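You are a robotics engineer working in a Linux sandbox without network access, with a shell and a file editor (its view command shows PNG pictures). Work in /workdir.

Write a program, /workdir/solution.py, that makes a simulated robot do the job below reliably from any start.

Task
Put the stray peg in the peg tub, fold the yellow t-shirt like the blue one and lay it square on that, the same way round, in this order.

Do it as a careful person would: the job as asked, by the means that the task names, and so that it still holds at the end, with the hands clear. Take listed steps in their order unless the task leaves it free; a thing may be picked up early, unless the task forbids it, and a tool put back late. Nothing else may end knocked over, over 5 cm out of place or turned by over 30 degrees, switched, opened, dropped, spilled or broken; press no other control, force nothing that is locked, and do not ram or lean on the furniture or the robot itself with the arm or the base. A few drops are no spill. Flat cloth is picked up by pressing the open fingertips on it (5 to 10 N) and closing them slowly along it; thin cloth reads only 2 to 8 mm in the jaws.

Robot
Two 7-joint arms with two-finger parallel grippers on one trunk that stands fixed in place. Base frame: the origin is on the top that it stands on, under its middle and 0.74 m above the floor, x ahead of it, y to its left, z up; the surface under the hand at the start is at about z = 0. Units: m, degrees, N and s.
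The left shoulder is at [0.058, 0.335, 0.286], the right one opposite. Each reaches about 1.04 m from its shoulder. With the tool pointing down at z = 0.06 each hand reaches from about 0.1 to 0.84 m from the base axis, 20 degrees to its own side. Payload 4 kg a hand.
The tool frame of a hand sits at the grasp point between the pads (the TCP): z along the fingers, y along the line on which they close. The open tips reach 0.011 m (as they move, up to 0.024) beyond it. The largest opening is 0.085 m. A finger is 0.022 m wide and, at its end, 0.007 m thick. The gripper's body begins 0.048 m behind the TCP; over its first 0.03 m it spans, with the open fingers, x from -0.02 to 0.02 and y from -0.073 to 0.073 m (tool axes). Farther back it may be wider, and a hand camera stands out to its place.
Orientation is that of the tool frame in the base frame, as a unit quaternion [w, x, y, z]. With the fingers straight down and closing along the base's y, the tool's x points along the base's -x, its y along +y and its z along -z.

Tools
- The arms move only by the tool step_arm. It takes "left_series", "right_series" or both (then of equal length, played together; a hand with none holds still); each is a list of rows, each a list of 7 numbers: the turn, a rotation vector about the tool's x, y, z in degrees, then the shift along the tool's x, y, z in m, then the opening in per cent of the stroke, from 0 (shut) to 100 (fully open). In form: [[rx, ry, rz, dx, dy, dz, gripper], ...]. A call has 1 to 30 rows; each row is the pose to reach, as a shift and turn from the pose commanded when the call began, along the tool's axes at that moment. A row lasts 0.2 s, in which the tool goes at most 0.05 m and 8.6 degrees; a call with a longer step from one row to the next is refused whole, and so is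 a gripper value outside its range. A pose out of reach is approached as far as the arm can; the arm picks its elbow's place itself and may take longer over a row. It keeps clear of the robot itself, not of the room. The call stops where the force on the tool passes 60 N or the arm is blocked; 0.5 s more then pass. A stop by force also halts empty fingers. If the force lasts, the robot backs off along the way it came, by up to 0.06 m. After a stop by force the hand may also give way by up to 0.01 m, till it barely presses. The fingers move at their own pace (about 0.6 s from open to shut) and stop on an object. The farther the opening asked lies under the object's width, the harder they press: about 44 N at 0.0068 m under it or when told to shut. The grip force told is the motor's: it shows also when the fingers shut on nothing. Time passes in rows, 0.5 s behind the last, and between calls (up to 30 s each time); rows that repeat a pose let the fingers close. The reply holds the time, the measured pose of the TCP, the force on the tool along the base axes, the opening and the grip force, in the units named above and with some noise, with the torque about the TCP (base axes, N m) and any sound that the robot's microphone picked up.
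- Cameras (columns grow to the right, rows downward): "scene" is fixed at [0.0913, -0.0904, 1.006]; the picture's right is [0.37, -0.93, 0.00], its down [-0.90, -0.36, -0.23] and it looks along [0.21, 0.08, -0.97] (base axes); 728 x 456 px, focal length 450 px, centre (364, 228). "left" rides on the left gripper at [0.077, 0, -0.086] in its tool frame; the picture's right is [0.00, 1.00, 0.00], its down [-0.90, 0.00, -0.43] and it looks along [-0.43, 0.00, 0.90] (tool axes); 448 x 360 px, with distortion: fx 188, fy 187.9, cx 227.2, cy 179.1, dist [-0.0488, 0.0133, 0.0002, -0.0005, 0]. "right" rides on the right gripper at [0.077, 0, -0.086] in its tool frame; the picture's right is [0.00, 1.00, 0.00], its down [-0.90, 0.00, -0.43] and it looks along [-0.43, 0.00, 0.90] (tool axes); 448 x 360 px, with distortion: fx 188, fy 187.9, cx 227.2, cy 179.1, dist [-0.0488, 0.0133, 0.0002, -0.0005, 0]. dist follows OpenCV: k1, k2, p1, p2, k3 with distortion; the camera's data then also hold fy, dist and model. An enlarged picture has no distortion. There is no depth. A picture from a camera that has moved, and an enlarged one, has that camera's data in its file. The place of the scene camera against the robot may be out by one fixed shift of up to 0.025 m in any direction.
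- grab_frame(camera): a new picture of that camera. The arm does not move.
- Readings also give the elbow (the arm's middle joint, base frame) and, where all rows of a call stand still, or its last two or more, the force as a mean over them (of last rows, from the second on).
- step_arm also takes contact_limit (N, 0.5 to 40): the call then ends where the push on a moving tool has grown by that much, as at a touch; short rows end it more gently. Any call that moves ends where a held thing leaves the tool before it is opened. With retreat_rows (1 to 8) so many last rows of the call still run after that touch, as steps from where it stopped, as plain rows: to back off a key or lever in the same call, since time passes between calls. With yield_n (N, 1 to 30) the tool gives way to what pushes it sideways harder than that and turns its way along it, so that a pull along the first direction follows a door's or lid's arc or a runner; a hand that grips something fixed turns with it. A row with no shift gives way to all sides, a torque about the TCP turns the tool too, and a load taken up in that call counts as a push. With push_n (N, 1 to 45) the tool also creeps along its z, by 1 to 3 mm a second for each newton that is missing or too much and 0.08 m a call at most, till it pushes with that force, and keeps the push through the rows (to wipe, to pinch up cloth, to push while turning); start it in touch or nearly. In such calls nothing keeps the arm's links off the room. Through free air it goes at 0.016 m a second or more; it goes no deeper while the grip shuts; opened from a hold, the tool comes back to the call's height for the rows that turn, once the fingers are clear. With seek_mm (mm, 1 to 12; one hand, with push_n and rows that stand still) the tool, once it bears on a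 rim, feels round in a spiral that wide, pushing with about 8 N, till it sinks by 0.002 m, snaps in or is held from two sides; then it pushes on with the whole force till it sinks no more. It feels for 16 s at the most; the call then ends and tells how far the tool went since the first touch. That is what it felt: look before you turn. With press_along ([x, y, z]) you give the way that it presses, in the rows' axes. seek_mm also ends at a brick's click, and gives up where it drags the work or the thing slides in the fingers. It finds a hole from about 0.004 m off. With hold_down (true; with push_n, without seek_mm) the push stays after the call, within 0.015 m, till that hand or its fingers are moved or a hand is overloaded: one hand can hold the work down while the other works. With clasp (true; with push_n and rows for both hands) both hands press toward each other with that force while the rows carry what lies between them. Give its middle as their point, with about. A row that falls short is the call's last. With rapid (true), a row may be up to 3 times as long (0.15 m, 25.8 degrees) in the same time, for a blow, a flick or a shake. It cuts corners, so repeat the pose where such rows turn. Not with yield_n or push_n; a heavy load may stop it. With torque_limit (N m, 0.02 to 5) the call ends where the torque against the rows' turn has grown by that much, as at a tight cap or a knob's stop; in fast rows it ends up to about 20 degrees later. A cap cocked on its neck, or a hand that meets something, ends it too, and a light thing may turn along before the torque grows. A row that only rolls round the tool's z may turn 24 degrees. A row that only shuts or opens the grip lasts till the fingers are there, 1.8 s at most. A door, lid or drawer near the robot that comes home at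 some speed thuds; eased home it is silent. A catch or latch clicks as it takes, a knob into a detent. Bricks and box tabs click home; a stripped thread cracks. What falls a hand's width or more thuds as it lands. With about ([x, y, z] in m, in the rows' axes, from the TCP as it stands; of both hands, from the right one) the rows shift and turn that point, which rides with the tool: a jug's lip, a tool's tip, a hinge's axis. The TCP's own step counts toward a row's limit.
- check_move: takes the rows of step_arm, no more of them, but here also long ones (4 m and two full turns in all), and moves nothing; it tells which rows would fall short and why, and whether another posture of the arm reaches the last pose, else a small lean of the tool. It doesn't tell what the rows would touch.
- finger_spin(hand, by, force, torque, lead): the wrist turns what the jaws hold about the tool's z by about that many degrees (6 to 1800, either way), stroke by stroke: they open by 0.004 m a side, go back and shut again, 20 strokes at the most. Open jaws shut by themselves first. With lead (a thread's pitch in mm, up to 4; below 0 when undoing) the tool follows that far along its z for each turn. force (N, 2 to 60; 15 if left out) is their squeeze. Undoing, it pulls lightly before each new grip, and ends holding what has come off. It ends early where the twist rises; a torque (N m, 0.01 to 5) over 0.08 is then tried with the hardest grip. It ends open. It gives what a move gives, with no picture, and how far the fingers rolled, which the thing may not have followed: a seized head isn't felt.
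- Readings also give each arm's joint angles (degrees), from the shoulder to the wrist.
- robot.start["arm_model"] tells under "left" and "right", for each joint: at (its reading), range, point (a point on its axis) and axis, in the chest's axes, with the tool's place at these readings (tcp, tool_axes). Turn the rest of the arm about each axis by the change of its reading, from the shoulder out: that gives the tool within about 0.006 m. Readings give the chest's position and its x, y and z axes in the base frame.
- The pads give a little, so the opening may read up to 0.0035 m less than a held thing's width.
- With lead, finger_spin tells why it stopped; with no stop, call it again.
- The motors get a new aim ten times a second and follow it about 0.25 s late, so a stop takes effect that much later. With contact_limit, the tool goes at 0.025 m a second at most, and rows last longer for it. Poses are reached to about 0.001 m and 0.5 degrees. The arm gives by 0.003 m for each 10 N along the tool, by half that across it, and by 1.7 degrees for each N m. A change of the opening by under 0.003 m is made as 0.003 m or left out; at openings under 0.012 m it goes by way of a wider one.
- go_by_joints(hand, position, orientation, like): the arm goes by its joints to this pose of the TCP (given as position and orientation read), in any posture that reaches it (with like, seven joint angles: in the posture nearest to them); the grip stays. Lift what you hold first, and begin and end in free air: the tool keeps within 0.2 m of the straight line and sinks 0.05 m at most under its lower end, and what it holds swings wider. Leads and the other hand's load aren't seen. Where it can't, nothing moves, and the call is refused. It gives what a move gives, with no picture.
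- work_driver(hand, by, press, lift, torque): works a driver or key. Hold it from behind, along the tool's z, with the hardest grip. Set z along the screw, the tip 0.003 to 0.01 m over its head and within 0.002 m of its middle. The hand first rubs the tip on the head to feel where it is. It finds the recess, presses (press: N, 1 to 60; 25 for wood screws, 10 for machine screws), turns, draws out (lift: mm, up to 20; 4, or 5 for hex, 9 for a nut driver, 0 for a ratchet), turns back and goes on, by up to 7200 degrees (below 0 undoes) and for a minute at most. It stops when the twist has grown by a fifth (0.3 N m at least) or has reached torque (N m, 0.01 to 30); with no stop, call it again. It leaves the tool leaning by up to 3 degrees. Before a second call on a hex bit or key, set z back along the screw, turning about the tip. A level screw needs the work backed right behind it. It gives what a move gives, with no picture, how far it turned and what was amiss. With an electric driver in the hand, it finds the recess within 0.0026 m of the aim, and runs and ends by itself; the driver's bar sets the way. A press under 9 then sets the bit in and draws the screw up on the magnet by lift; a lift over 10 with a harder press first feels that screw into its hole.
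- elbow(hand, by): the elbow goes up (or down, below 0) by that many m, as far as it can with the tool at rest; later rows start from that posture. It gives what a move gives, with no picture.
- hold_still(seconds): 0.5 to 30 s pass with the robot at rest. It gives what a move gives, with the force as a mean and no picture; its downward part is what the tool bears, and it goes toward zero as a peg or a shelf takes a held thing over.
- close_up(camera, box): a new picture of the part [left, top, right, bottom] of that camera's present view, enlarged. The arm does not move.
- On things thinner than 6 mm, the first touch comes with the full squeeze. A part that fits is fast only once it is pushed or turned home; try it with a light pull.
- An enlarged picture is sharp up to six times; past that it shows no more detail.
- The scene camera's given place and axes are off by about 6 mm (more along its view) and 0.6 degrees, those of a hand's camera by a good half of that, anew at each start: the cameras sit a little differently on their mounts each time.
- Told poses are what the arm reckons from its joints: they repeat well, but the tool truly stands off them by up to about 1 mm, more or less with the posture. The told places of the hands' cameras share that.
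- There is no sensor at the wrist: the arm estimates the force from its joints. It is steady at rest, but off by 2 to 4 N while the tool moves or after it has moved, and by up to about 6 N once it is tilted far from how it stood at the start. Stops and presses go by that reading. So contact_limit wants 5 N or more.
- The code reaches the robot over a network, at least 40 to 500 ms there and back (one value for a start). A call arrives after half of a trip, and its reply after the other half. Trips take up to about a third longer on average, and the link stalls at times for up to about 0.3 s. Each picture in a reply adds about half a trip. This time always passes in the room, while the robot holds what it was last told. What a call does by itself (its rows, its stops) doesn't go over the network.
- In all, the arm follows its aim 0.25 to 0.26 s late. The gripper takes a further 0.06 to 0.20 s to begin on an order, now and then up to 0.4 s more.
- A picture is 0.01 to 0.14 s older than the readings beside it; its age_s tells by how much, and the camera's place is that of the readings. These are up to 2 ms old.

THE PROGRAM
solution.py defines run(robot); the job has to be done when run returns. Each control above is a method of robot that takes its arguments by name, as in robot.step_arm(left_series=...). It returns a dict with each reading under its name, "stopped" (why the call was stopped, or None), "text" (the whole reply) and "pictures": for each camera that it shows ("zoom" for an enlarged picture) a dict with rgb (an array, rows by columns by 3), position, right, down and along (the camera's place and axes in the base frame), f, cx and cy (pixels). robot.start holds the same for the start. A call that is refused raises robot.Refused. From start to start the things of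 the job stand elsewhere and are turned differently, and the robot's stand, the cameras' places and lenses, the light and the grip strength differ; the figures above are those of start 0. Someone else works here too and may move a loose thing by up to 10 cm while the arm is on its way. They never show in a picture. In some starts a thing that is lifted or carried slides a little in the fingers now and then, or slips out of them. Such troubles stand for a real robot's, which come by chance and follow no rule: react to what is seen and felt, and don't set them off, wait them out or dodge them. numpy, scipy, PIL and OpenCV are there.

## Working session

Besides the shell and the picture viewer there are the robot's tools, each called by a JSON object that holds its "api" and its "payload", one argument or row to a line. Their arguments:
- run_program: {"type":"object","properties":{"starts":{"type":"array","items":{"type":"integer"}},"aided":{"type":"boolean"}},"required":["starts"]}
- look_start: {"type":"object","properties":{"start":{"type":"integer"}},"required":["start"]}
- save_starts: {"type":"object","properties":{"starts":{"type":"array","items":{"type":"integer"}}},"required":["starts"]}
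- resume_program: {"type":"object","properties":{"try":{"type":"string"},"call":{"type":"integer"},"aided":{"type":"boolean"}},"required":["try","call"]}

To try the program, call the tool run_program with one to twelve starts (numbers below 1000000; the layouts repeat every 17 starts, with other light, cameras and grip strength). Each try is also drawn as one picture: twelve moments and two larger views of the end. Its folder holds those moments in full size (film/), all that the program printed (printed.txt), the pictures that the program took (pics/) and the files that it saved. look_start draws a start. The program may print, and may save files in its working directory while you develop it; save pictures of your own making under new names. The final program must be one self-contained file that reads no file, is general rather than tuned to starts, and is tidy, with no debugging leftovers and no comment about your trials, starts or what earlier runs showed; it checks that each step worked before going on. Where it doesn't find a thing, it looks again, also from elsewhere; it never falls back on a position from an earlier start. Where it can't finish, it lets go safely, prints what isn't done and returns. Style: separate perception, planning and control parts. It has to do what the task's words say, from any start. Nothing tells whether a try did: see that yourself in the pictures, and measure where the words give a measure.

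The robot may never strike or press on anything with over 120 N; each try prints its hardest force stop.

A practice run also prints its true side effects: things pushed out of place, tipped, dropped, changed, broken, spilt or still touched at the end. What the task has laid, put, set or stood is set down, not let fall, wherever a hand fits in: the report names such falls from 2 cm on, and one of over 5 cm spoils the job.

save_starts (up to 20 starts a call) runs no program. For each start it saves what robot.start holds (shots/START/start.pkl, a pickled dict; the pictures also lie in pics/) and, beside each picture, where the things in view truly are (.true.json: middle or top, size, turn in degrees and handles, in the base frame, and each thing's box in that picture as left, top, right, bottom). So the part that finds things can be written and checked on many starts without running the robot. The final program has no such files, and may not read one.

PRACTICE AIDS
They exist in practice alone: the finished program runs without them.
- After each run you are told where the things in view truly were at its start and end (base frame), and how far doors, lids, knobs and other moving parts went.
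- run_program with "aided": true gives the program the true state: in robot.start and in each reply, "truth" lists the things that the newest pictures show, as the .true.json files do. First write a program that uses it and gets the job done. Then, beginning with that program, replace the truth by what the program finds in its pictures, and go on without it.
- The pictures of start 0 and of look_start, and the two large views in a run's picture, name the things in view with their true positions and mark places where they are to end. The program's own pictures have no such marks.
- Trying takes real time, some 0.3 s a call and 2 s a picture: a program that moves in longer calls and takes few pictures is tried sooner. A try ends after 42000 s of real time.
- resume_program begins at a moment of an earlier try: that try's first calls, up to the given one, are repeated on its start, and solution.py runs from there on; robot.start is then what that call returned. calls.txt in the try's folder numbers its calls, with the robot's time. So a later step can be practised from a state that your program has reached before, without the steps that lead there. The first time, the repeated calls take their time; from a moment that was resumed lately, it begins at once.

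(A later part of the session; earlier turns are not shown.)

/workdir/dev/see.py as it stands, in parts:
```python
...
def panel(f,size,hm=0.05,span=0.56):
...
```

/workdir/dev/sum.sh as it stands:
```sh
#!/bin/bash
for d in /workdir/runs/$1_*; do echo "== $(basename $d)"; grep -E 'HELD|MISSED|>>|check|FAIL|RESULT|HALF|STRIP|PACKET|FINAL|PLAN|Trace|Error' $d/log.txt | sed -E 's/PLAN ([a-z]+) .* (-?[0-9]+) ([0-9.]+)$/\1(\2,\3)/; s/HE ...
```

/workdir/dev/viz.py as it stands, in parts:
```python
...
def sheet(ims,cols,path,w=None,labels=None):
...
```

```bash
cd /workdir; dev/sum.sh 043 | cut -c1-1500
```

```text
== 043_start70
corners(-57,0.25) 0.402 corners(-11,0.77) 0.484 hem(-24,0.1) 0.344 move(0,0.0) HALF wider 12 shift -3.0 -1.1 [ 0.097 -0.153] move(0,0.0) STRIP [-0.431 -0.001] 96/-99 99/-100 101/-98 98/-98 97/-98 96/-98 95/-95 92/-95 wid=0.3 sid=0.2 hem=0.1 move(0,1.45) PACKET -2.5 [-0.231 -0.007] 91/-100 98/-101 100/-100 102/-101 102/-102 len=0.3 wid=0.4 sid=0.2 squ=0.2 move(0,1.87) FINAL [-0.131  0.123] 103/-98 103/-99 106/-106 105/-108 105/-107 len=0.8 wid=0.7 sid=0.3 squ=0.3 edg=0.6 tur=0.1 col=0.1 smo=0.5 blue 0.0 RESULT Done: the peg is in the tub and the yellow t-shirt lies folded on the blue one. 
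== 043_start71
corners(-55,0.37) 0.339 corners(5,0.61) 0.460 corners(38,0.41) 0.517 hem(2,0.0)     >> ['stopped in row 4 (left hand): the held thing left the tool; the commanded pose is now the measured one'] [[-20.1, 8.5, -24.4, 69.9, 3.5, 102.3, 86.4], [12.5, 26. 0.380 corners(50,0.05) 0.401 corners(-11,1.05) 0.522 corners(-27,0.51) 0.488 hem(-4,0.02) 0.522 corners(65,0.15) MISSED ['left'] 0.323 corners(-55,0.47) 0.514 corners(-68,0.35) 0.458 corners(-55,1.7) 0.522 RESULT Not done: fold the yellow t-shirt and lay it on the blue one (the yellow shirt could not be spread flat). 
== 043_start72
corners(-55,0.3) 0.164 corners(88,0.5) 0.386 corners(51,0.14) 0.474 hem(4,0.0) 0.335 sleeves(12,0.0) 0.458 hem(-2,0.0) 0.354 sleeves(14,0.0) 0.469 hem(-1,0.0)     >> ['stopped in row 4 (right hand): the held thing left the tool; the commanded pose is now the measured one'] [[-25.9, 9.2, -32.1, 69.9, 4.9, 102.3, 85.8], [13.6, 24 0.384 corners(63,0.13) 0.370 corners(-59,0.58) 0.350 corners(70,0.28) 0.407 corners(51,0.06) 0.313 RESULT Not done: fold the yellow t-shirt and lay it on the blue one (the yellow shirt could not be spread flat). 
== 043_start73
corners(-48,0.04) 0.521 corners(76,0.49) 0.346 sleeves(52,0.4) 0.495 hem(2,0.0) 0.347 move(0,0.12) HALF wider -1 shift -1.0 -1.0 [ 0.088 -0.152] move(0,0.07) STRIP [-0.434  0.008] 99/-100 100/-101 98/-98 97/-95 95/-95 94/-94 93/-92 91/-92 wid=0.2 sid=0.3 hem=0.1 move(0,1.52) PACKET -2.6 [-0.23   0.002] 96/-100 102/-102 101/-98 100/-95 96/-97 len=0.1 wid=0.3 sid=0.3 squ=0.2 move(0,1.5) FINAL [-0.12   0.119] 101/-91 98/-92 106/-98 108/-100 98/-95 len=0.2 wid=0.4 sid=0.5 squ=0.2 edg=0.6 tur=0.0 col=0.0 smo=0.6 blue 0.0 RESULT Done: the peg is in the tub and the yellow t-shirt lies folded on the blue one. 
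== 043_start74
corners(-70,0.34) 0.336 corners(18,0.09) 0.489 corners(36,0.14) 0.471 hem(0,0.0) 0.336 corners(73,0.23) 0.371 corners(43,0.12) 0.367 hem(-82,0.36) 0.252 corners(69,0.18) 0.429 corners(-21,0.1) 0.312 corners(39,0.13) 0.494 corners(25,0.12) 0.517 hem(-8,0.0) 0.354 RESULT Not done: fold the yellow t-shirt and lay it on the blue one (the yellow shirt could not be spread flat). 
== 043_start75
corners(-72,0.53) 0.414 corners(57,0.26) 0.482 corners(37,0.63) 0.494 hem(0,0.06) 0.347 move(0,1.78) HALF wider 8 shift -1.0 -1.2 [ 0.095 -0.152] move(0,0.18) STRIP [-0.42  -0.036] -87/-106 118/-105 110/-99 99/-102 99/-101 97/-96 95/-94 90/-92 wid=0.4 sid=1.3 hem=0.2 move(0,2.31) PACKET -0.3 [-0.216 -0.025] 80/-107 112/-108 103/-103 103/-104 101/-102 len=1.5 wid=0.7 sid=0.6 squ=0.1 RESULT Not done: fold the yellow t-shirt and lay it on the blue one (the yellow shirt does not lie neatly on the pile). 
== 043_start76
corners(-67,0.2) 0.328 corners(24,0.07) 0.506 corners(41,0.5) 0.483 hem(9,0.0) 0.356 move(0,0.07) HALF wider 7 shift -2.0 1.3 [ 0.094 -0.153] move(0,0.0) STRIP [-0.435 -0.01 ] 102/-102 100/-102 100/-99 99/-97 97/-98 97/-97 97/-94 89/-92 wid=0.3 sid=0.3 hem=0.2 move(0,1.26) PACKET 0.2 [-0.24  -0.012] 101/-100 99/-101 100/-99 98/-99 97/-101 len=0.1 wid=0.3 sid=0.2 squ=0.2 move(0,0.43) FINAL [-0.128  0.117] 99/-96 103/-96 111/-98 114/-100 109/-101 len=0.5 wid=0.6 sid=0.4 squ=0.3 edg=0.7 tur=0.1 col=0.0 smo=0.5 blue 0.0 RESULT Done: the peg is in the tub and the yellow t-shirt lies folded on the blue one. 
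== 043_start77
corners(-39,0.15) 0.329 corners(17,0.22)     >> ['stopped in row 6 (left hand): the held thing left the tool; the commanded pose is now the measured one'] [[112.3, -18.2, 98.9, 71.5, 18.4, 104.7, 71.4], [49.3, 1 0.504 corners(77,0.28) 0.516 hem(2,0.0) 0.340 sleeves(18,0.0) 0.445 hem(-3,0.0) 0.356 move(0,0.98)     >> ['left hand out of reach, approached as far as the arm can: row 1 (row 1: the arm would meet the other arm; short by 0.027 m and 1.0 degrees)'] [[-30.3, 34.2, -75.     >> ['left hand out of reach, approached as far as the arm can: row 1 (row 1: the arm would meet the other arm; short by 0.027 m and 1.0 degrees)'] [[-30.3, 34.2, -75.     >> ['left hand out of reach, approached as far as the arm can: row 1 (row 1: the arm would meet the other arm; short by 0.106 m and 4.0 degrees)'] [[-31.1, 33.2, -75. HALF wider 9 shift -3.0 -0.8 [ 0.102 -0.153] move(0,0.25) STRIP [-0.437 -0.002] 96/-104 100/-102 98/-97 98/-97 97/-97 96/-95 97/-89 96/-91 wid=0.3 sid=0.4 hem=0.1 move(0,2.61)     >> ['stopped in row 3 (left hand): the held thing left the tool; the commanded pose is now the measured one'] [[-7.2, 25.0, -2.1, 134.6, -4.5, 45.3, -6.2], [69.6, 43. RESULT Not done: fold the yellow t-shirt and lay it on the blue one (the yellow shirt does not lie neatly on the pile). 
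== 043_start78
corners(-58,0.16) 0.326 corners(10,0.21) 0.492 corners(25,0.23) 0.517 hem(-7,0.0) 0.350 corners(-50,0.05) 0.436 hem(-11,0.0) 0.433 hem(-19,0.0) 0.399 sleeves(-100,1.49) 0.436 hem(-4,0.0) 0.340 sleeves(-12,0.0) 0.432 hem(-8,0.0) 0.354   check: right hand would fall short: row 9, 10 (row 9: the arm would meet the robot's body; short by 0.004 m and 32.0 degrees; another posture of the arm reaches the las move(0,0.1) HALF wider 7 shift -3.0 -1.0 [ 0.092 -0.152] move(0,0.0) STRIP [-0.438  0.007] 94/-103 95/-101 100/-98 99/-96 99/-95 96/-97 91/-97 86/-94 wid=0.3 sid=0.3 hem=0.2 move(0,1.45) PACKET -3.0 [-0.224  0.005] 96/-101 99/-101 101/-101 100/-98 99/-98 len=0.0 wid=0.4 sid=0.2 squ=0.2 move(0,0.37) FINAL [-0.125  0.117] 103/-95 104/-96 108/-99 106/-102 95/-100 len=0.6 wid=0.4 sid=0.4 squ=0.2 edg=0.5 tur=0.3 col=0.1 smo=0.6 blue 0.0 RESULT Done: the peg is in the tub and the yellow t-shirt lies folded on the blue one. 
== 043_start79
corners(-52,0.35) 0.164 corners(79,0.9) 0.391 corners(-56,0.68) 0.521 corners(87,0.79) MISSED ['left'] 0.394 corners(-5,0.0) 0.299 sleeves(-4,0.0) 0.451 turn(4,0.0)     >> ['stopped in row 4 (right hand): the held thing left the tool; the commanded pose is now the measured one'] [[-26.9, 9.2, -31.0, 69.8, 4.6, 102.3, 87.0], [10.9, 24 0.403 corners(66,0.15) 0.405 corners(-36,0.89) 0.363 corners(-46,1.74) 0.413 corners(42,0.37) 0.328 move(0,0.51) HALF wider 8 shift 6.0 3.0 [ 0.104 -0.153]   check: right hand would fall short: row 9, 10 (row 9: the arm would meet the robot's body; short by 0.002 m and 13.0 degrees; another posture of the arm reaches the las move(0,0.08) STRIP [-0.445 -0.036] 89/76 101/-104 97/-103 95/-94 100/-99 100/-100 100/-99 97/-98 wid=0.3 sid=0.3 hem=0.0 move(0,2.0) PACKET -0.1 [-0.246 -0.033] 83/73 105/-105 106/-108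 108/-107 105/-107 len=0.6 wid=1.0 sid=0.1 squ=0.1 move(0,2.11)     >> ['right hand out of reach, approached as far as the arm can: row 6 (row 6: joint 4 at its end (1 is at the shoulder); short by 0.013 m and 0.0 degrees)'] [[-48.3,  FINAL [-0.133  0.125] 108/-96 107/-105 108/-111 111/-116 99/-108 len=1.0 wid=0.8 sid=0.7 squ=0.2 edg=0.8 tur=0.3 col=0.8 smo=0.6 blue 0.0 RESULT Done: the peg is in the tub and the yellow t-shirt lies folded on the blue one. 
== 043_start80
corners(-56,0.08) 0.165 corners(-67,0.5) 0.473 hem(-13,0.0) 0.324 sleeves(24,0.17) 0.509 turn(-8,0.0) 0.353 hem(-93,0.93) MISSED ['left', 'right'] 0.323 sleeves(25,1.05) 0.433 hem(-5,0.0) 0.342 move(0,0.0) HALF wider 16 shift -7.0 1.1 [ 0.106 -0.153] move(0,0.5) STRIP [-0.438  0.005] 98/-93 97/-96 97/-100 97/-97 97/-98 96/-97 96/-94 95/-94 wid=0.2 sid=0.2 hem=0.1 move(0,3.01) PACKET -2.1 [-0.22  -0.003] 103/-93 103/-104 99/-102 95/-97 93/-66 len=0.4 wid=0.3 sid=0.4 squ=0.2 move(0,1.11) FINAL [-0.109  0.112] 92/-98 98/-100 105/-103 111/-104 95/-98 len=0.3 wid=0.5 sid=0.4 squ=0.3 edg=0.5 tur=0.2 col=0.4 smo=0.6 blue 0.0 RESULT Done: the peg is in the tub and the yellow t-shirt lies folded on the blue one. 
== 043_start81
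corners(-64,0.27) 0.330 corners(23,0.28) 0.483 corners(36,0.27) 0.503 hem(-5,0.0) 0.331 hem(2,0.4) 0.339 move(0,0.0) HALF wider 4 shift 0.0 -0.9 [ 0.09  -0.152]   check: left hand would fall short: row 9, 10 (row 9: the arm would meet the robot's body; short by 0.008 m and 42.0 degrees; another posture of the arm reaches the last move(0,0.0) STRIP [-0.433  0.004] 95/-94 94/-94 94/-94 94/-92 93/-92 91/-93 90/-93 89/-93 wid=0.0 sid=0.1 hem=0.1 move(0,1.61) PACKET 1.6 [-0.215 -0.003] 93/-88 96/-94 99/-96 94/-96 93/-95 len=0.6 wid=0.1 sid=0.3 squ=0.2 move(0,0.23) FINAL [-0.123  0.113] 94/-96 96/-96 109/-98 108/-101 104/-97 len=0.4 wid=0.5 sid=0.5 squ=0.2 edg=0.6 tur=0.2 col=0.1 smo=0.5 blue 0.0 RESULT Done: the peg is in the tub and the yellow t-shirt lies folded on the blue one. 
```

```bash
cd /workdir; for s in 72 74 77 78 80 81; do echo == $s; grep -E 'LOOK|flat\?|^lay|HELD' runs/043_start$s/log.txt | cut -c1-150 | sed -E 's/floor.*//; s/\{.*//' | tr '\n' ' ' | sed 's/LOOK/\nLOOK/g'; echo; done
```

```text
== 72
layout Layout(table=Box(origin=array([0.2405, 0.1695]), angle=0.0, size=array([0.681, 1.191]), top=0.0), tub=Box(origin=array([ 0.49044638, -0.1269278 
LOOK 1 area 0.030 open 0.23    flat? mis 22.2 ang 18 [0.7 0.3 0.  0. ] down CUFF [0.0454 0.0532 0.0553] HELD span 0.164 [0.0, 3.5]  lay corners ['right'] 0.0 [0.22 0.13] 5 
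LOOK 2 area 0.040 open 0.3    flat? mis 18.7 ang -82 [1.  0.4 0.  0. ] down CUFF [0.0308 0.0393 0.0414] HELD span 0.386 [2.9, 4.0]  lay corners ['left', 'right'] 0.374 [0.19 0.19] -10 
LOOK 3 area 0.104 open 0.72    flat? mis 13.9 ang -46 [0.2 0.5 0.8 1. ] down  [0.0073 0.0166 0.0208] HELD span 0.474 [1.9, 4.8]  lay corners ['left', 'right'] 0.462 [0.21 0.15] 0 
LOOK 4 area 0.091 open 0.63    flat? mis 14.1 ang 179 [1.  0.8 0.2 0. ] down  [0.0074 0.0167 0.0208] HELD span 0.335 [2.4, 2.4]  lay hem ['left', 'right'] 0.305 [0.16 0.24] -15 
LOOK 5 area 0.130 open 0.9    flat? mis 5.6 ang -17 [1.  1.  0.6 1. ] down CUFF [0.0048 0.009  0.015 ] HELD span 0.458 [2.4, 3.5]  lay sleeves ['left', 'right'] 0.446 [0.23 0.15] 0 
LOOK 6 area 0.102 open 0.69    flat? mis 11.0 ang -178 [1.  1.  0.4 0. ] down  [0.0055 0.0159 0.0194] HELD span 0.354 [1.9, 2.9]  lay hem ['left', 'right'] 0.305 [0.16 0.24] -15 
LOOK 7 area 0.133 open 0.92    flat? mis 4.9 ang -14 [1.  1.  0.8 1. ] down CUFF [0.0045 0.0067 0.0139] HELD span 0.469 [2.9, 3.2]  lay sleeves ['left', 'right'] 0.457 [0.22 0.15] 0 
LOOK 8 area 0.102 open 0.71    flat? mis 10.7 ang 178 [1.  1.  0.6 0. ] down  [0.0051 0.0175 0.0214] HELD span 0.384 [2.4, 0.0]  lay corners ['left'] 0.0 [0.22 0.13] 5 
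LOOK 9 area 0.049 open 0.37    flat? mis 19.9 ang 15 [0.4 0.4 0.  0.5] down  [0.0273 0.0392 0.0464] HELD span 0.370 [3.5, 3.2]  lay corners ['left', 'right'] 0.358 [0.19 0.2 ] -10 
LOOK 10 area 0.095 open 0.66    flat? mis 14.0 ang -131 [0.8 0.5 0.2 0.5] up  [0.0089 0.0161 0.0204] HELD span 0.350 [4.5, 2.4]  lay corners ['left', 'right'] 0.338 [0.18 0.2 ] -10 
LOOK 11 area 0.084 open 0.59    flat? mis 15.0 ang -107 [1.  0.8 0.  0. ] down CUFF [0.0036 0.0102 0.0122] HELD span 0.407 [3.5, 3.5]  lay corners ['left', 'right'] 0.395 [0.2  0.17] -5 
LOOK 12 area 0.093 open 0.66    flat? mis 16.6 ang 148 [0.8 0.5 0.5 0.1] up CUFF [0.0069 0.0188 0.0224] HELD span 0.313 [2.4, 3.5]  lay corners ['left', 'right'] 0.301 [0.16 0.24] -15 
== 74
layout Layout(table=Box(origin=array([0.2645, 0.1185]), angle=0.0, size=array([0.729, 1.197]), top=0.0), tub=Box(origin=array([ 0.44944941, -0.1443093 
LOOK 1 area 0.030 open 0.23    flat? mis 22.9 ang -122 [0.6 0.3 0.  0. ] up CUFF [0.037  0.0641 0.0656] HELD span 0.336 [4.5, 3.9]  lay corners ['left', 'right'] 0.324 [0.22 0.18] 0 
LOOK 2 area 0.077 open 0.53    flat? mis 14.7 ang -163 [1.  0.8 0.1 0. ] up CUFF [0.0142 0.0218 0.0266] HELD span 0.489 [4.5, 4.5]  lay corners ['left', 'right'] 0.477 [0.23 0.14] 0 
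LOOK 3 area 0.092 open 0.65    flat? mis 15.2 ang -29 [0.  0.4 0.8 1. ] down  [0.0075 0.0144 0.0181] HELD span 0.471 [2.5, 3.9]  lay corners ['left', 'right'] 0.459 [0.26 0.14] 5 
LOOK 4 area 0.098 open 0.67    flat? mis 18.2 ang -178 [0.  0.6 0.3 0.4] down  [0.0048 0.0132 0.0183] HELD span 0.336 [2.5, 0.0]  lay corners ['left'] 0.0 [0.27 0.12] 5 
LOOK 5 area 0.060 open 0.44    flat? mis 17.3 ang 23 [0.3 0.5 0.1 0.9] down  [0.0203 0.0422 0.0503] HELD span 0.371 [2.5, 4.5]  lay corners ['left', 'right'] 0.359 [0.23 0.16] -5 
LOOK 6 area 0.078 open 0.55    flat? mis 15.0 ang 61 [0.3 0.5 0.4 0.9] up  [0.0147 0.0235 0.0282] HELD span 0.367 [4.5, 3.6]  lay corners ['left', 'right'] 0.355 [0.23 0.16] -5 
LOOK 7 area 0.130 open 0.9    flat? mis 7.5 ang 72 [0.8 0.7 0.8 1. ] down  [0.005  0.0193 0.0224] HELD span 0.252 [0.0, 1.7]  lay corners ['right'] 0.0 [0.27 0.12] 5 
LOOK 8 area 0.046 open 0.35    flat? mis 18.9 ang 22 [0.2 0.4 0.  0.6] down  [0.0217 0.0408 0.0466] HELD span 0.429 [2.5, 3.6]  lay corners ['left', 'right'] 0.417 [0.26 0.15] 0 
LOOK 9 area 0.070 open 0.5    flat? mis 18.3 ang -156 [1.  0.4 0.1 0. ] down CUFF [0.0182 0.023  0.0247] HELD span 0.312 [2.8, 3.9]  lay corners ['left', 'right'] 0.3 [0.21 0.06] 20 
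LOOK 10 area 0.114 open 0.79    flat? mis 10.6 ang 18 [1.  0.8 0.5 0.5] up CUFF [0.0052 0.0151 0.0196] HELD span 0.494 [3.6, 2.8]  lay corners ['left', 'right'] 0.482 [0.24 0.14] 5 
LOOK 11 area 0.080 open 0.55    flat? mis 18.2 ang -118 [0.9 0.5 0.  0.2] down  [0.0074 0.018  0.0201] HELD span 0.517 [4.5, 4.8]  lay corners ['left', 'right'] 0.505 [0.21 0.14] 0 
LOOK 12 area 0.102 open 0.7    flat? mis 11.5 ang 98 [1.  1.  0.1 0.1] down  [0.0045 0.009  0.0132] HELD span 0.354 [1.7, 2.5]  lay hem ['left', 'right'] 0.305 [0.22 0.08] 15 
== 77
layout Layout(table=Box(origin=array([0.2405, 0.1185]), angle=0.0, size=array([0.681, 1.191]), top=0.0), tub=Box(origin=array([ 0.47231061, -0.0806015 
LOOK 1 area 0.030 open 0.23    flat? mis 22.1 ang 19 [0.7 0.3 0.  0. ] down CUFF [0.0437 0.0514 0.0529] HELD span 0.329 [6.0, 4.3]  lay corners ['left', 'right'] 0.317 [0.21 0.21] 5 
LOOK 2 area 0.067 open 0.48    flat? mis 16.7 ang -148 [0.9 0.6 0.1 0. ] up CUFF [0.0173 0.0233 0.0265] HELD span 0.504 [0.4, 3.6]  lay corners ['right'] 0.0 [0.22 0.16] 10 
LOOK 3 area 0.042 open 0.31    flat? mis 19.8 ang -75 [0.9 0.4 0.  0. ] down CUFF [0.024  0.0318 0.0359] HELD span 0.516 [4.3, 2.4]  lay corners ['left', 'right'] 0.504 [0.2  0.16] 5 
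LOOK 4 area 0.104 open 0.72    flat? mis 10.6 ang 177 [1.  1.  0.5 0. ] down  [0.0059 0.0157 0.0196] HELD span 0.340 [1.5, 1.5]  lay hem ['left', 'right'] 0.305 [0.16 0.26] -15 
LOOK 5 area 0.135 open 0.93    flat? mis 4.4 ang -15 [1.  1.  0.7 1. ] down CUFF [0.0043 0.0062 0.0124] HELD span 0.445 [3.6, 4.3]  lay sleeves ['left', 'right'] 0.433 [0.22 0.18] 5 
LOOK 6 area 0.105 open 0.73    flat? mis 11.8 ang 95 [1.  1.  0.2 0. ] down  [0.0044 0.0069 0.0152] HELD span 0.356 [2.0, 2.8]  lay hem ['left', 'right'] 0.305 [0.16 0.26] -15 
LOOK 7 area 0.130 open 0.9    flat? mis 7.0 ang -13 [0.9 0.9 0.6 1. ] down  [0.0051 0.0077 0.0115] 
LOOK 8 area 0.108 open 0.75  
LOOK 9 area 0.080 open 0.56  
== 78
layout Layout(table=Box(origin=array([0.263, 0.12 ]), angle=0.0, size=array([0.726, 1.194]), top=0.0), tub=Box(origin=array([ 0.46829751, -0.21643561] 
LOOK 1 area 0.030 open 0.23    flat? mis 22.2 ang 37 [0.7 0.3 0.  0. ] up CUFF [0.0436 0.053  0.0548] HELD span 0.326 [4.4, 2.8]  lay corners ['left', 'right'] 0.314 [0.22 0.04] 10 
LOOK 2 area 0.071 open 0.5    flat? mis 15.8 ang -153 [0.9 0.7 0.1 0. ] up  [0.0211 0.0284 0.0334] HELD span 0.492 [3.6, 3.2]  lay corners ['left', 'right'] 0.48 [0.23 0.04] 10 
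LOOK 3 area 0.088 open 0.61    flat? mis 17.6 ang -96 [0.8 0.6 0.  0.2] down  [0.0074 0.0155 0.0183] HELD span 0.517 [2.8, 2.0]  lay corners ['left', 'right'] 0.505 [0.21 0.03] 5 
LOOK 4 area 0.106 open 0.72    flat? mis 11.7 ang -83 [1.  1.  0.1 0.1] down  [0.0049 0.0127 0.0186] HELD span 0.350 [0.0, 3.6]  lay corners ['right'] 0.0 [0.27 0.07] 0 
LOOK 5 area 0.049 open 0.36    flat? mis 20.0 ang 8 [0.4 0.4 0.  0.5] down  [0.0364 0.0445 0.0516] HELD span 0.436 [2.8, 1.6]  lay corners ['left', 'right'] 0.424 [0.25 0.06] 5 
LOOK 6 area 0.108 open 0.73    flat? mis 13.2 ang 113 [1.  0.4 0.5 0.6] down CUFF [0.0081 0.0152 0.0189] HELD span 0.433 [2.4, 2.0]  lay corners ['left', 'right'] 0.421 [0.25 0.06] 5 
LOOK 7 area 0.098 open 0.69    flat? mis 16.4 ang 125 [0.7 0.7 0.  0.3] down CUFF [0.0111 0.0231 0.0337] HELD span 0.399 [2.8, 2.0]  lay corners ['left', 'right'] 0.387 [0.24 0.07] 0 
LOOK 8 area 0.127 open 0.86    flat? mis 6.0 ang -85 [0.9 1.  0.5 1. ] up  [0.0051 0.0113 0.0152] HELD span 0.436 [3.6, 2.4]  lay sleeves ['left', 'right'] 0.424 [0.25 0.06] 5 
LOOK 9 area 0.106 open 0.71    flat? mis 14.4 ang 2 [1.  0.9 0.  0. ] up CUFF [0.0044 0.0077 0.0116] HELD span 0.340 [2.4, 1.6]  lay hem ['left', 'right'] 0.305 [0.22 0.04] 10 
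LOOK 10 area 0.127 open 0.87    flat? mis 7.3 ang 11 [1.  0.8 0.5 0.7] down CUFF [0.0048 0.0091 0.0181] HELD span 0.432 [4.8, 3.2]  lay sleeves ['left', 'right'] 0.42 [0.25 0.06] 5 
LOOK 11 area 0.100 open 0.68    flat? mis 12.6 ang 99 [1.  1.  0.1 0.1] down  [0.0054 0.0114 0.0179] HELD span 0.354 [2.0, 2.4]  lay hem ['left', 'right'] 0.305 [0.22 0.04] 10 
LOOK 12 area 0.136 open 0.92    flat? mis 4.9 ang 9 [1.  1.  0.6 1. ] down  [0.005  0.0055 0.0065] 
LOOK 13 area 0.108 open 0.74  
LOOK 14 area 0.081 open 0.56  
LOOK 15 area 0.042 open 0.3  
LOOK 16 area 0.045 open 0.31  
== 80
layout Layout(table=Box(origin=array([ 0.2645, -0.0615]), angle=0.0, size=array([0.729, 1.371]), top=0.0), tub=Box(origin=array([ 0.53657117, -0.26877 
LOOK 1 area 0.030 open 0.23    flat? mis 22.1 ang 18 [0.7 0.3 0.  0. ] up CUFF [0.0517 0.0607 0.0622] HELD span 0.165 [0.0, 2.7]  lay corners ['right'] 0.0 [ 0.13 -0.03] -15 
LOOK 2 area 0.053 open 0.39    flat? mis 19.7 ang 53 [1.  0.3 0.  0. ] down CUFF [0.0347 0.0457 0.0471] HELD span 0.473 [5.2, 2.7]  lay corners ['left', 'right'] 0.461 [ 0.16 -0.09] 10 
LOOK 3 area 0.097 open 0.65    flat? mis 13.9 ang 104 [1.  0.8 0.  0.2] down  [0.0056 0.0102 0.0288] HELD span 0.324 [2.0, 1.6]  lay hem ['left', 'right'] 0.305 [0.11 0.01] -20 
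LOOK 4 area 0.121 open 0.82    flat? mis 10.8 ang -29 [0.7 0.7 0.6 0.7] up  [0.006  0.0207 0.0292] HELD span 0.509 [2.4, 2.4]  lay sleeves ['left', 'right'] 0.497 [ 0.17 -0.09] 10 
LOOK 5 area 0.109 open 0.73    flat? mis 11.6 ang -81 [1.  1.  0.1 0.1] down  [0.0056 0.0134 0.0194] HELD span 0.353 [2.4, 1.6]  lay turn ['left', 'right'] 0.305 [0.32 0.09] -90 
LOOK 6 area 0.090 open 0.62    flat? mis 14.6 ang -172 [0.8 0.9 0.  0. ] up CUFF [0.0134 0.0299 0.0626] HELD span 0.323 [3.6, 2.4]  lay hem ['left', 'right'] 0.305 [0.11 0.01] -20 
LOOK 7 area 0.139 open 0.92    flat? mis 4.4 ang -26 [1.  1.  0.8 1. ] down CUFF [0.0053 0.007  0.0119] HELD span 0.433 [4.8, 2.0]  lay sleeves ['left', 'right'] 0.421 [ 0.16 -0.08] 10 
LOOK 8 area 0.095 open 0.64    flat? mis 17.3 ang 114 [0.8 0.4 0.1 0.4] down  [0.0085 0.0173 0.0252] HELD span 0.342 [2.4, 2.0]  lay hem ['left', 'right'] 0.305 [0.11 0.01] -20 
LOOK 9 area 0.141 open 0.95    flat? mis 6.0 ang -19 [1.  0.9 0.7 1. ] down  [0.0051 0.0065 0.0078] 
LOOK 10 area 0.116 open 0.79  
LOOK 11 area 0.082 open 0.57  
LOOK 12 area 0.038 open 0.28  
LOOK 13 area 0.041 open 0.29  
== 81
layout Layout(table=Box(origin=array([0.2645, 0.069 ]), angle=0.0, size=array([0.729, 1.194]), top=0.0), tub=Box(origin=array([ 0.40462856, -0.3017677 
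LOOK 1 area 0.030 open 0.23    flat? mis 22.9 ang 144 [0.5 0.3 0.  0. ] up  [0.0438 0.0603 0.0656] HELD span 0.330 [4.8, 2.8]  lay corners ['left', 'right'] 0.318 [0.21 0.06] -5 
LOOK 2 area 0.070 open 0.49    flat? mis 16.0 ang -163 [0.9 0.7 0.1 0. ] up  [0.015  0.022  0.0287] HELD span 0.483 [2.8, 4.4]  lay corners ['left', 'right'] 0.471 [0.26 0.02] 0 
LOOK 3 area 0.092 open 0.64    flat? mis 15.3 ang -37 [0.  0.5 1.  1. ] down  [0.0079 0.0155 0.0191] HELD span 0.503 [2.4, 2.0]  lay corners ['left', 'right'] 0.491 [0.23 0.02] 5 
LOOK 4 area 0.098 open 0.69    flat? mis 12.9 ang -85 [1.  0.9 0.  0.2] down  [0.005  0.0112 0.0148] HELD span 0.331 [2.4, 2.0]  lay hem ['left', 'right'] 0.305 [0.2  0.02] 0 
LOOK 5 area 0.130 open 0.9    flat? mis 6.0 ang -2 [1.  1.  0.6 0.8] down  [0.0044 0.0077 0.0157] HELD span 0.339 [2.8, 1.6]  lay hem ['left', 'right'] 0.305 [0.2  0.02] 0 
LOOK 6 area 0.137 open 0.95    flat? mis 3.3 ang 1 [1.  1.  0.9 1. ] down  [0.0048 0.0053 0.0069] 
LOOK 7 area 0.107 open 0.74  
LOOK 8 area 0.077 open 0.54  
LOOK 9 area 0.037 open 0.27  
LOOK 10 area 0.043 open 0.31  
```

```bash
cd /workdir; p(){ awk "/LOOK $2 /,/LOOK $(($2+1)) /" runs/043_start$1/log.txt | cut -c1-260 | head -${3:-9}; echo; }; p 71 4; p 72 8; p 74 4; p 78 4; p 79 7; p 72 6
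```

```text
LOOK 4 area 0.097 open 0.69 floor [-0.0073  0.0049 -0.0076]
  flat? mis 18.0 ang 178 [0.  0.6 0.2 0.6] down  [0.0049 0.0175 0.0212]
PLAN hem {'left': ([0.425, 0.278], -92, [0.0, 0.0]), 'right': ([0.412, -0.02], 88, [0.0, 0.0])} [0. 0.] 2 0.0
  [155.8 1085s] | l [0.425 0.278 0.084] s-92 l[0. 0.] d[-0.  0.  0.] g45.2 F[-0.2, 0.9, 0.7] e0.36 | r [ 0.412 -0.019  0.084] s88 l[0. 0.] d[-1.  1. -0.] g44.9 F[-0.6, 0.1, 0.1] e-0.25
  [158.3 1110s] | l [0.404 0.279 0.026] s-92 l[0. 0.] d[1. 0. 1.] g3.6 F[1.4, 0.8, 2.2] e0.35 | r [ 0.391 -0.018  0.026] s88 l[0. 0.] d[1. 1. 1.] g3.2 F[0.6, -1.1, 3.4] e-0.23
  [161.1 1147s] | l [0.42  0.286 0.46 ] s-90 l[0. 0.] d[0. 1. 0.] g3.2 F[0.1, 1.5, -0.9] e0.35 | r [ 0.42  -0.005  0.461] s90 l[2. 2.] d[-0. -0.  1.] g3.2 F[-0.7, -1.2, -1.1] e-0.26
  [163.5 1170s] | l [0.42  0.331 0.461] s-90 l[-0. -0.] d[0. 0. 0.] g0.0 F[-0.8, -0.2, -1.4] e0.36 | r [ 0.42  -0.049  0.46 ] s90 l[1. 1.] d[0. 0. 0.] g2.3 F[-1.9, -1.4, 0.2] e-0.30 
    >> ['stopped in row 4 (left hand): the held thing left the tool; the commanded pose is now the measured one'] [[-20.1, 8.5, -24.4, 69.9, 3.5, 102.3, 86.4], [12.5, 26.2, -51.0, 52.6, 21.7, 106.9, 37.2]]
HELD span 0.380 [0.0, 2.3] {'left': [37, 45, 53, 59, 59], 'right': [2, 33, 47, 37, 46]}

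LOOK 8 area 0.102 open 0.71 floor [ 0.0033 -0.0026 -0.0032]
  flat? mis 10.7 ang 178 [1.  1.  0.6 0. ] down  [0.0051 0.0175 0.0214]
PLAN hem {'left': ([0.502, 0.262], -90, [0.0, 0.0]), 'right': ([0.506, -0.021], 90, [0.0, 0.0])} [0. 0.] -1 0.0
  [260.2 2004s] | l [0.501 0.262 0.084] s-90 l[0. 0.] d[-1. -0.  0.] g45.1 F[-0.4, 1.1, 0.2] e0.38 | r [ 0.506 -0.021  0.084] s90 l[0. 0.] d[-0. -1.  0.] g45.1 F[0.9, -0.4, 1.3] e-0.25
  [262.7 2028s] | l [0.481 0.263 0.027] s-90 l[0. 0.] d[2. 1. 2.] g2.4 F[1.9, 2.1, 5.0] e0.36 | r [ 0.484 -0.022  0.026] s90 l[0. 0.] d[ 0. -2.  1.] g2.9 F[2.7, -0.8, 2.9] e-0.23
  [265.6 2064s] | l [0.42  0.277 0.461] s-91 l[0. 0.] d[-0. -0.  1.] g2.4 F[-0.8, 0.5, 0.5] e0.36 | r [0.42  0.002 0.46 ] s89 l[2. 4.] d[-0. -1.  0.] g2.4 F[-2.3, 0.9, 0.0] e-0.26
  [268.3 2090s] | l [0.42  0.331 0.46 ] s-91 l[0. 0.] d[0. 0. 0.] g2.4 F[-0.4, -0.1, -0.6] e0.36 | r [ 0.421 -0.053  0.46 ] s89 l[1. 2.] d[0. 0. 0.] g0.0 F[1.2, 0.9, -0.6] e-0.30 
    >> ['stopped in row 4 (right hand): the held thing left the tool; the commanded pose is now the measured one'] [[-25.9, 9.2, -32.1, 69.9, 4.9, 102.3, 85.8], [13.6, 24.2, -44.0, 53.6, 16.7, 105.3, 39.7]]
HELD span 0.384 [2.4, 0.0] {'left': [32, 1, 37, 46, 47], 'right': [48, 39, 61, 56, 70]}

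LOOK 4 area 0.098 open 0.67 floor [-0.0084 -0.0056  0.0013]
  flat? mis 18.2 ang -178 [0.  0.6 0.3 0.4] down  [0.0048 0.0132 0.0183]
PLAN hem {'left': ([0.524, 0.269], -90, [0.0, 0.0]), 'right': ([0.523, -0.023], 90, [0.0, 0.0])} [0. 0.] 0 0.0
  [132.3 1138s] | l [0.523 0.27  0.083] s-90 l[0. 0.] d[-1.  0. -1.] g45.1 F[1.4, -0.3, 0.2] e0.40 | r [ 0.523 -0.023  0.084] s90 l[0. 0.] d[0. 0. 0.] g45.1 F[-1.7, 0.8, -2.7] e-0.26
  [135.6 1169s] | l [0.501 0.27  0.026] s-90 l[0. 0.] d[-1.  1.  1.] g2.8 F[1.2, -1.8, 2.7] e0.40 | r [ 0.5   -0.023  0.026] s90 l[0. 0.] d[-0.  0.  1.] g2.8 F[-0.3, -0.9, 2.6] e-0.24
  [138.4 1207s] | l [0.418 0.283 0.46 ] s-90 l[0. 0.] d[-2.  1. -0.] g2.8 F[0.4, -1.1, -0.9] e0.37 | r [ 0.419 -0.002  0.46 ] s90 l[4. 0.] d[-1.  0. -0.] g2.8 F[-1.1, -2.6, -1.7] e-0.25
  [140.5 1230s] | l [0.419 0.309 0.459] s-90 l[0. 0.] d[-1.  0. -1.] g2.5 F[0.0, 0.5, 0.1] e0.37 | r [ 0.42  -0.027  0.46 ] s90 l[3. 0.] d[-0.  0. -0.] g0.0 F[-1.9, -2.6, -2.3] e-0.27
HELD span 0.336 [2.5, 0.0] {'left': [30, 2, 37, 46, 45], 'right': [50, 34, 51, 54, 63]}
  [143.4 1259s] | r [ 0.5   -0.22   0.379] s0 l[0. 0.] d[-0. -0. -1.] g85.1 F[-0.2, 0.4, -0.3] e-0.34

LOOK 4 area 0.106 open 0.72 floor [-0.0031 -0.004   0.0008]
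  flat? mis 11.7 ang -83 [1.  1.  0.1 0.1] down  [0.0049 0.0127 0.0186]
PLAN hem {'left': ([0.481, 0.216], -83, [0.0, 0.0]), 'right': ([0.515, -0.075], 97, [0.0, 0.0])} [0. 0.] -7 0.0
  [123.5 1125s] | l [0.481 0.216 0.083] s-83 l[0. 0.] d[-1. -0. -0.] g45.2 F[0.9, -0.2, 0.1] e0.35 | r [ 0.515 -0.075  0.083] s97 l[0. 0.] d[-0. -0. -1.] g45.2 F[-0.9, 1.9, 0.9] e-0.29
  [125.9 1144s] | l [0.459 0.213 0.026] s-83 l[0. 0.] d[ 0. -1.  1.] g3.2 F[2.3, 0.0, 0.7] e0.34 | r [ 0.494 -0.077  0.027] s97 l[0. 0.] d[1. 0. 1.] g3.6 F[0.8, 0.9, 3.6] e-0.28
  [128.8 1182s] | l [0.42  0.239 0.46 ] s-90 l[0. 0.] d[-0. -0. -0.] g2.8 F[1.4, -0.8, 0.2] e0.36 | r [ 0.42  -0.046  0.46 ] s90 l[0. 2.] d[-1. -1.  0.] g3.6 F[-0.7, 1.2, 0.9] e-0.29
  [131.1 1210s] | l [0.42  0.271 0.46 ] s-90 l[0. 0.] d[-0. -0.  0.] g0.0 F[1.6, 0.3, -0.3] e0.36 | r [ 0.42  -0.078  0.46 ] s90 l[0. 1.] d[-0.  0.  0.] g3.6 F[-1.4, 0.5, -0.3] e-0.31
HELD span 0.350 [0.0, 3.6] {'left': [35, 45, 56, 55, 60], 'right': [2, 30, 46, 37, 45]}
  [133.7 1238s] | l [0.42  0.501 0.42 ] s0 l[0. 0.] d[ 0.  1. -0.] g85.2 F[0.2, -0.9, -0.3] e0.39

LOOK 7 area 0.106 open 0.72 floor [0.0011 0.0058 0.0006]
  flat? mis 13.6 ang -95 [1.  0.8 0.2 0. ] down CUFF [0.0047 0.0075 0.0133]
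PLAN turn {'left': ([0.489, 0.298], -94, [0.0, 0.0]), 'right': ([0.468, 0.01], 86, [0.0, 0.0])} [0. 0.] 4 0.0
  [241.2 2167s] | l [0.489 0.3   0.082] s-94 l[0. 0.] d[-0.  1. -1.] g44.6 F[1.3, 1.2, -0.3] e0.40 | r [0.465 0.006 0.083] s86 l[0. 0.] d[-3. -4. -1.] g44.6 F[1.5, 1.4, 2.0] e-0.23
  [243.7 2187s] | l [0.467 0.303 0.027] s-94 l[0. 0.] d[1. 3. 1.] g3.6 F[2.0, -0.2, 3.2] e0.39 | r [0.443 0.007 0.027] s86 l[0. 0.] d[-2. -4.  1.] g3.2 F[4.2, 1.5, 5.0] e-0.21
  [246.6 2221s] | l [0.419 0.283 0.46 ] s-90 l[0. 0.] d[-1.  2. -0.] g2.5 F[0.4, -0.5, -2.2] e0.36 | r [ 0.419 -0.002  0.459] s90 l[2. 4.] d[-1. -2. -1.] g2.9 F[0.4, 2.0, -0.5] e-0.27
  [249.7 2248s] | l [0.42  0.342 0.459] s-90 l[-0. -0.] d[0. 0. 0.] g2.5 F[0.0, 0.6, -1.8] e0.36 | r [ 0.419 -0.061  0.46 ] s90 l[1. 2.] d[0. 0. 0.] g0.0 F[1.5, 1.7, 0.6] e-0.30 
    >> ['stopped in row 4 (right hand): the held thing left the tool; the commanded pose is now the measured one'] [[-26.9, 9.2, -31.0, 69.8, 4.6, 102.3, 87.0], [10.9, 24.6, -48.0, 54.1, 18.2, 106.1, 39.8]]
HELD span 0.403 [2.5, 0.0] {'left': [2, 32, 46, 38, 46], 'right': [41, 45, 57, 57, 63]}

LOOK 6 area 0.102 open 0.69 floor [ 0.0037 -0.0006 -0.0038]
  flat? mis 11.0 ang -178 [1.  1.  0.4 0. ] down  [0.0055 0.0159 0.0194]
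PLAN hem {'left': ([0.498, 0.279], -88, [0.0, 0.0]), 'right': ([0.508, -0.011], 92, [0.0, 0.0])} [0. 0.] -2 0.0
  [200.2 1552s] | l [0.497 0.278 0.083] s-88 l[0. 0.] d[-1. -1. -0.] g45.1 F[-0.6, 1.0, -0.3] e0.39 | r [ 0.507 -0.014  0.083] s92 l[0. 0.] d[-1. -3. -1.] g45.1 F[-0.6, 0.5, 1.4] e-0.24
  [202.7 1578s] | l [0.476 0.279 0.027] s-88 l[0. 0.] d[0. 0. 1.] g2.4 F[-0.1, 0.8, 4.0] e0.38 | r [ 0.486 -0.014  0.026] s92 l[0. 0.] d[-0. -2.  1.] g2.9 F[-1.0, 1.2, 3.2] e-0.23
  [205.5 1611s] | l [0.419 0.281 0.46 ] s-90 l[0. 0.] d[-1. -0.  0.] g1.9 F[-1.0, 1.7, -0.8] e0.36 | r [ 0.42  -0.003  0.46 ] s90 l[4. 0.] d[-0. -2.  0.] g2.9 F[0.7, 0.4, -2.6] e-0.25
  [208.0 1639s] | l [0.42  0.316 0.46 ] s-90 l[0. 0.] d[-0.  0.  0.] g1.9 F[-0.9, -2.5, 0.6] e0.37 | r [ 0.42  -0.038  0.46 ] s90 l[3. 0.] d[-0.  0. -0.] g2.9 F[-0.6, 5.0, -0.3] e-0.28
HELD span 0.354 [1.9, 2.9] {'left': [35, 3, 38, 51, 48], 'right': [2, 34, 50, 37, 47]}
lay hem ['left', 'right'] 0.305 [0.16 0.24] -15
```

```bash
cd /workdir/dev; cat > t41.py <<'E'
"""t41.py RUN:start.look ... : colour and height of chosen looks"""
from see import *
A=[];B=[];L=[]
size=int(os.environ.get('S',400))
for a_ in sys.argv[1:]:
    run,_,st=a_.partition(':')
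    for s in st.split(','):
        s,k=s.split('.'); a,b,d=panel(f'/workdir/runs/{run}_start{s}/look{int(k):02d}.pkl',size,hm=float(os.environ.get('HM',.03)),span=float(os.environ.get('SP',.56)))
        A.append(a);B.append(b);L.append(f'{s}.{k}')
n=1700//size; ims=[];labs=[]
for i in range(0,len(A),n):
    pad=[A[0]*0]*(n-len(A[i:i+n])); ims+=A[i:i+n]+pad; labs+=L[i:i+n]+['']*len(pad)
    if not os.environ.get('NOH'): ims+=B[i:i+n]+pad; labs+=['']*n
sheet(ims,n,'/workdir/pics/a.png',labels=labs)
E
python3 t41.py 043:72.5,72.7,77.5,78.10,80.7,81.5,78.8,74.7
```

```text
(no output)
```

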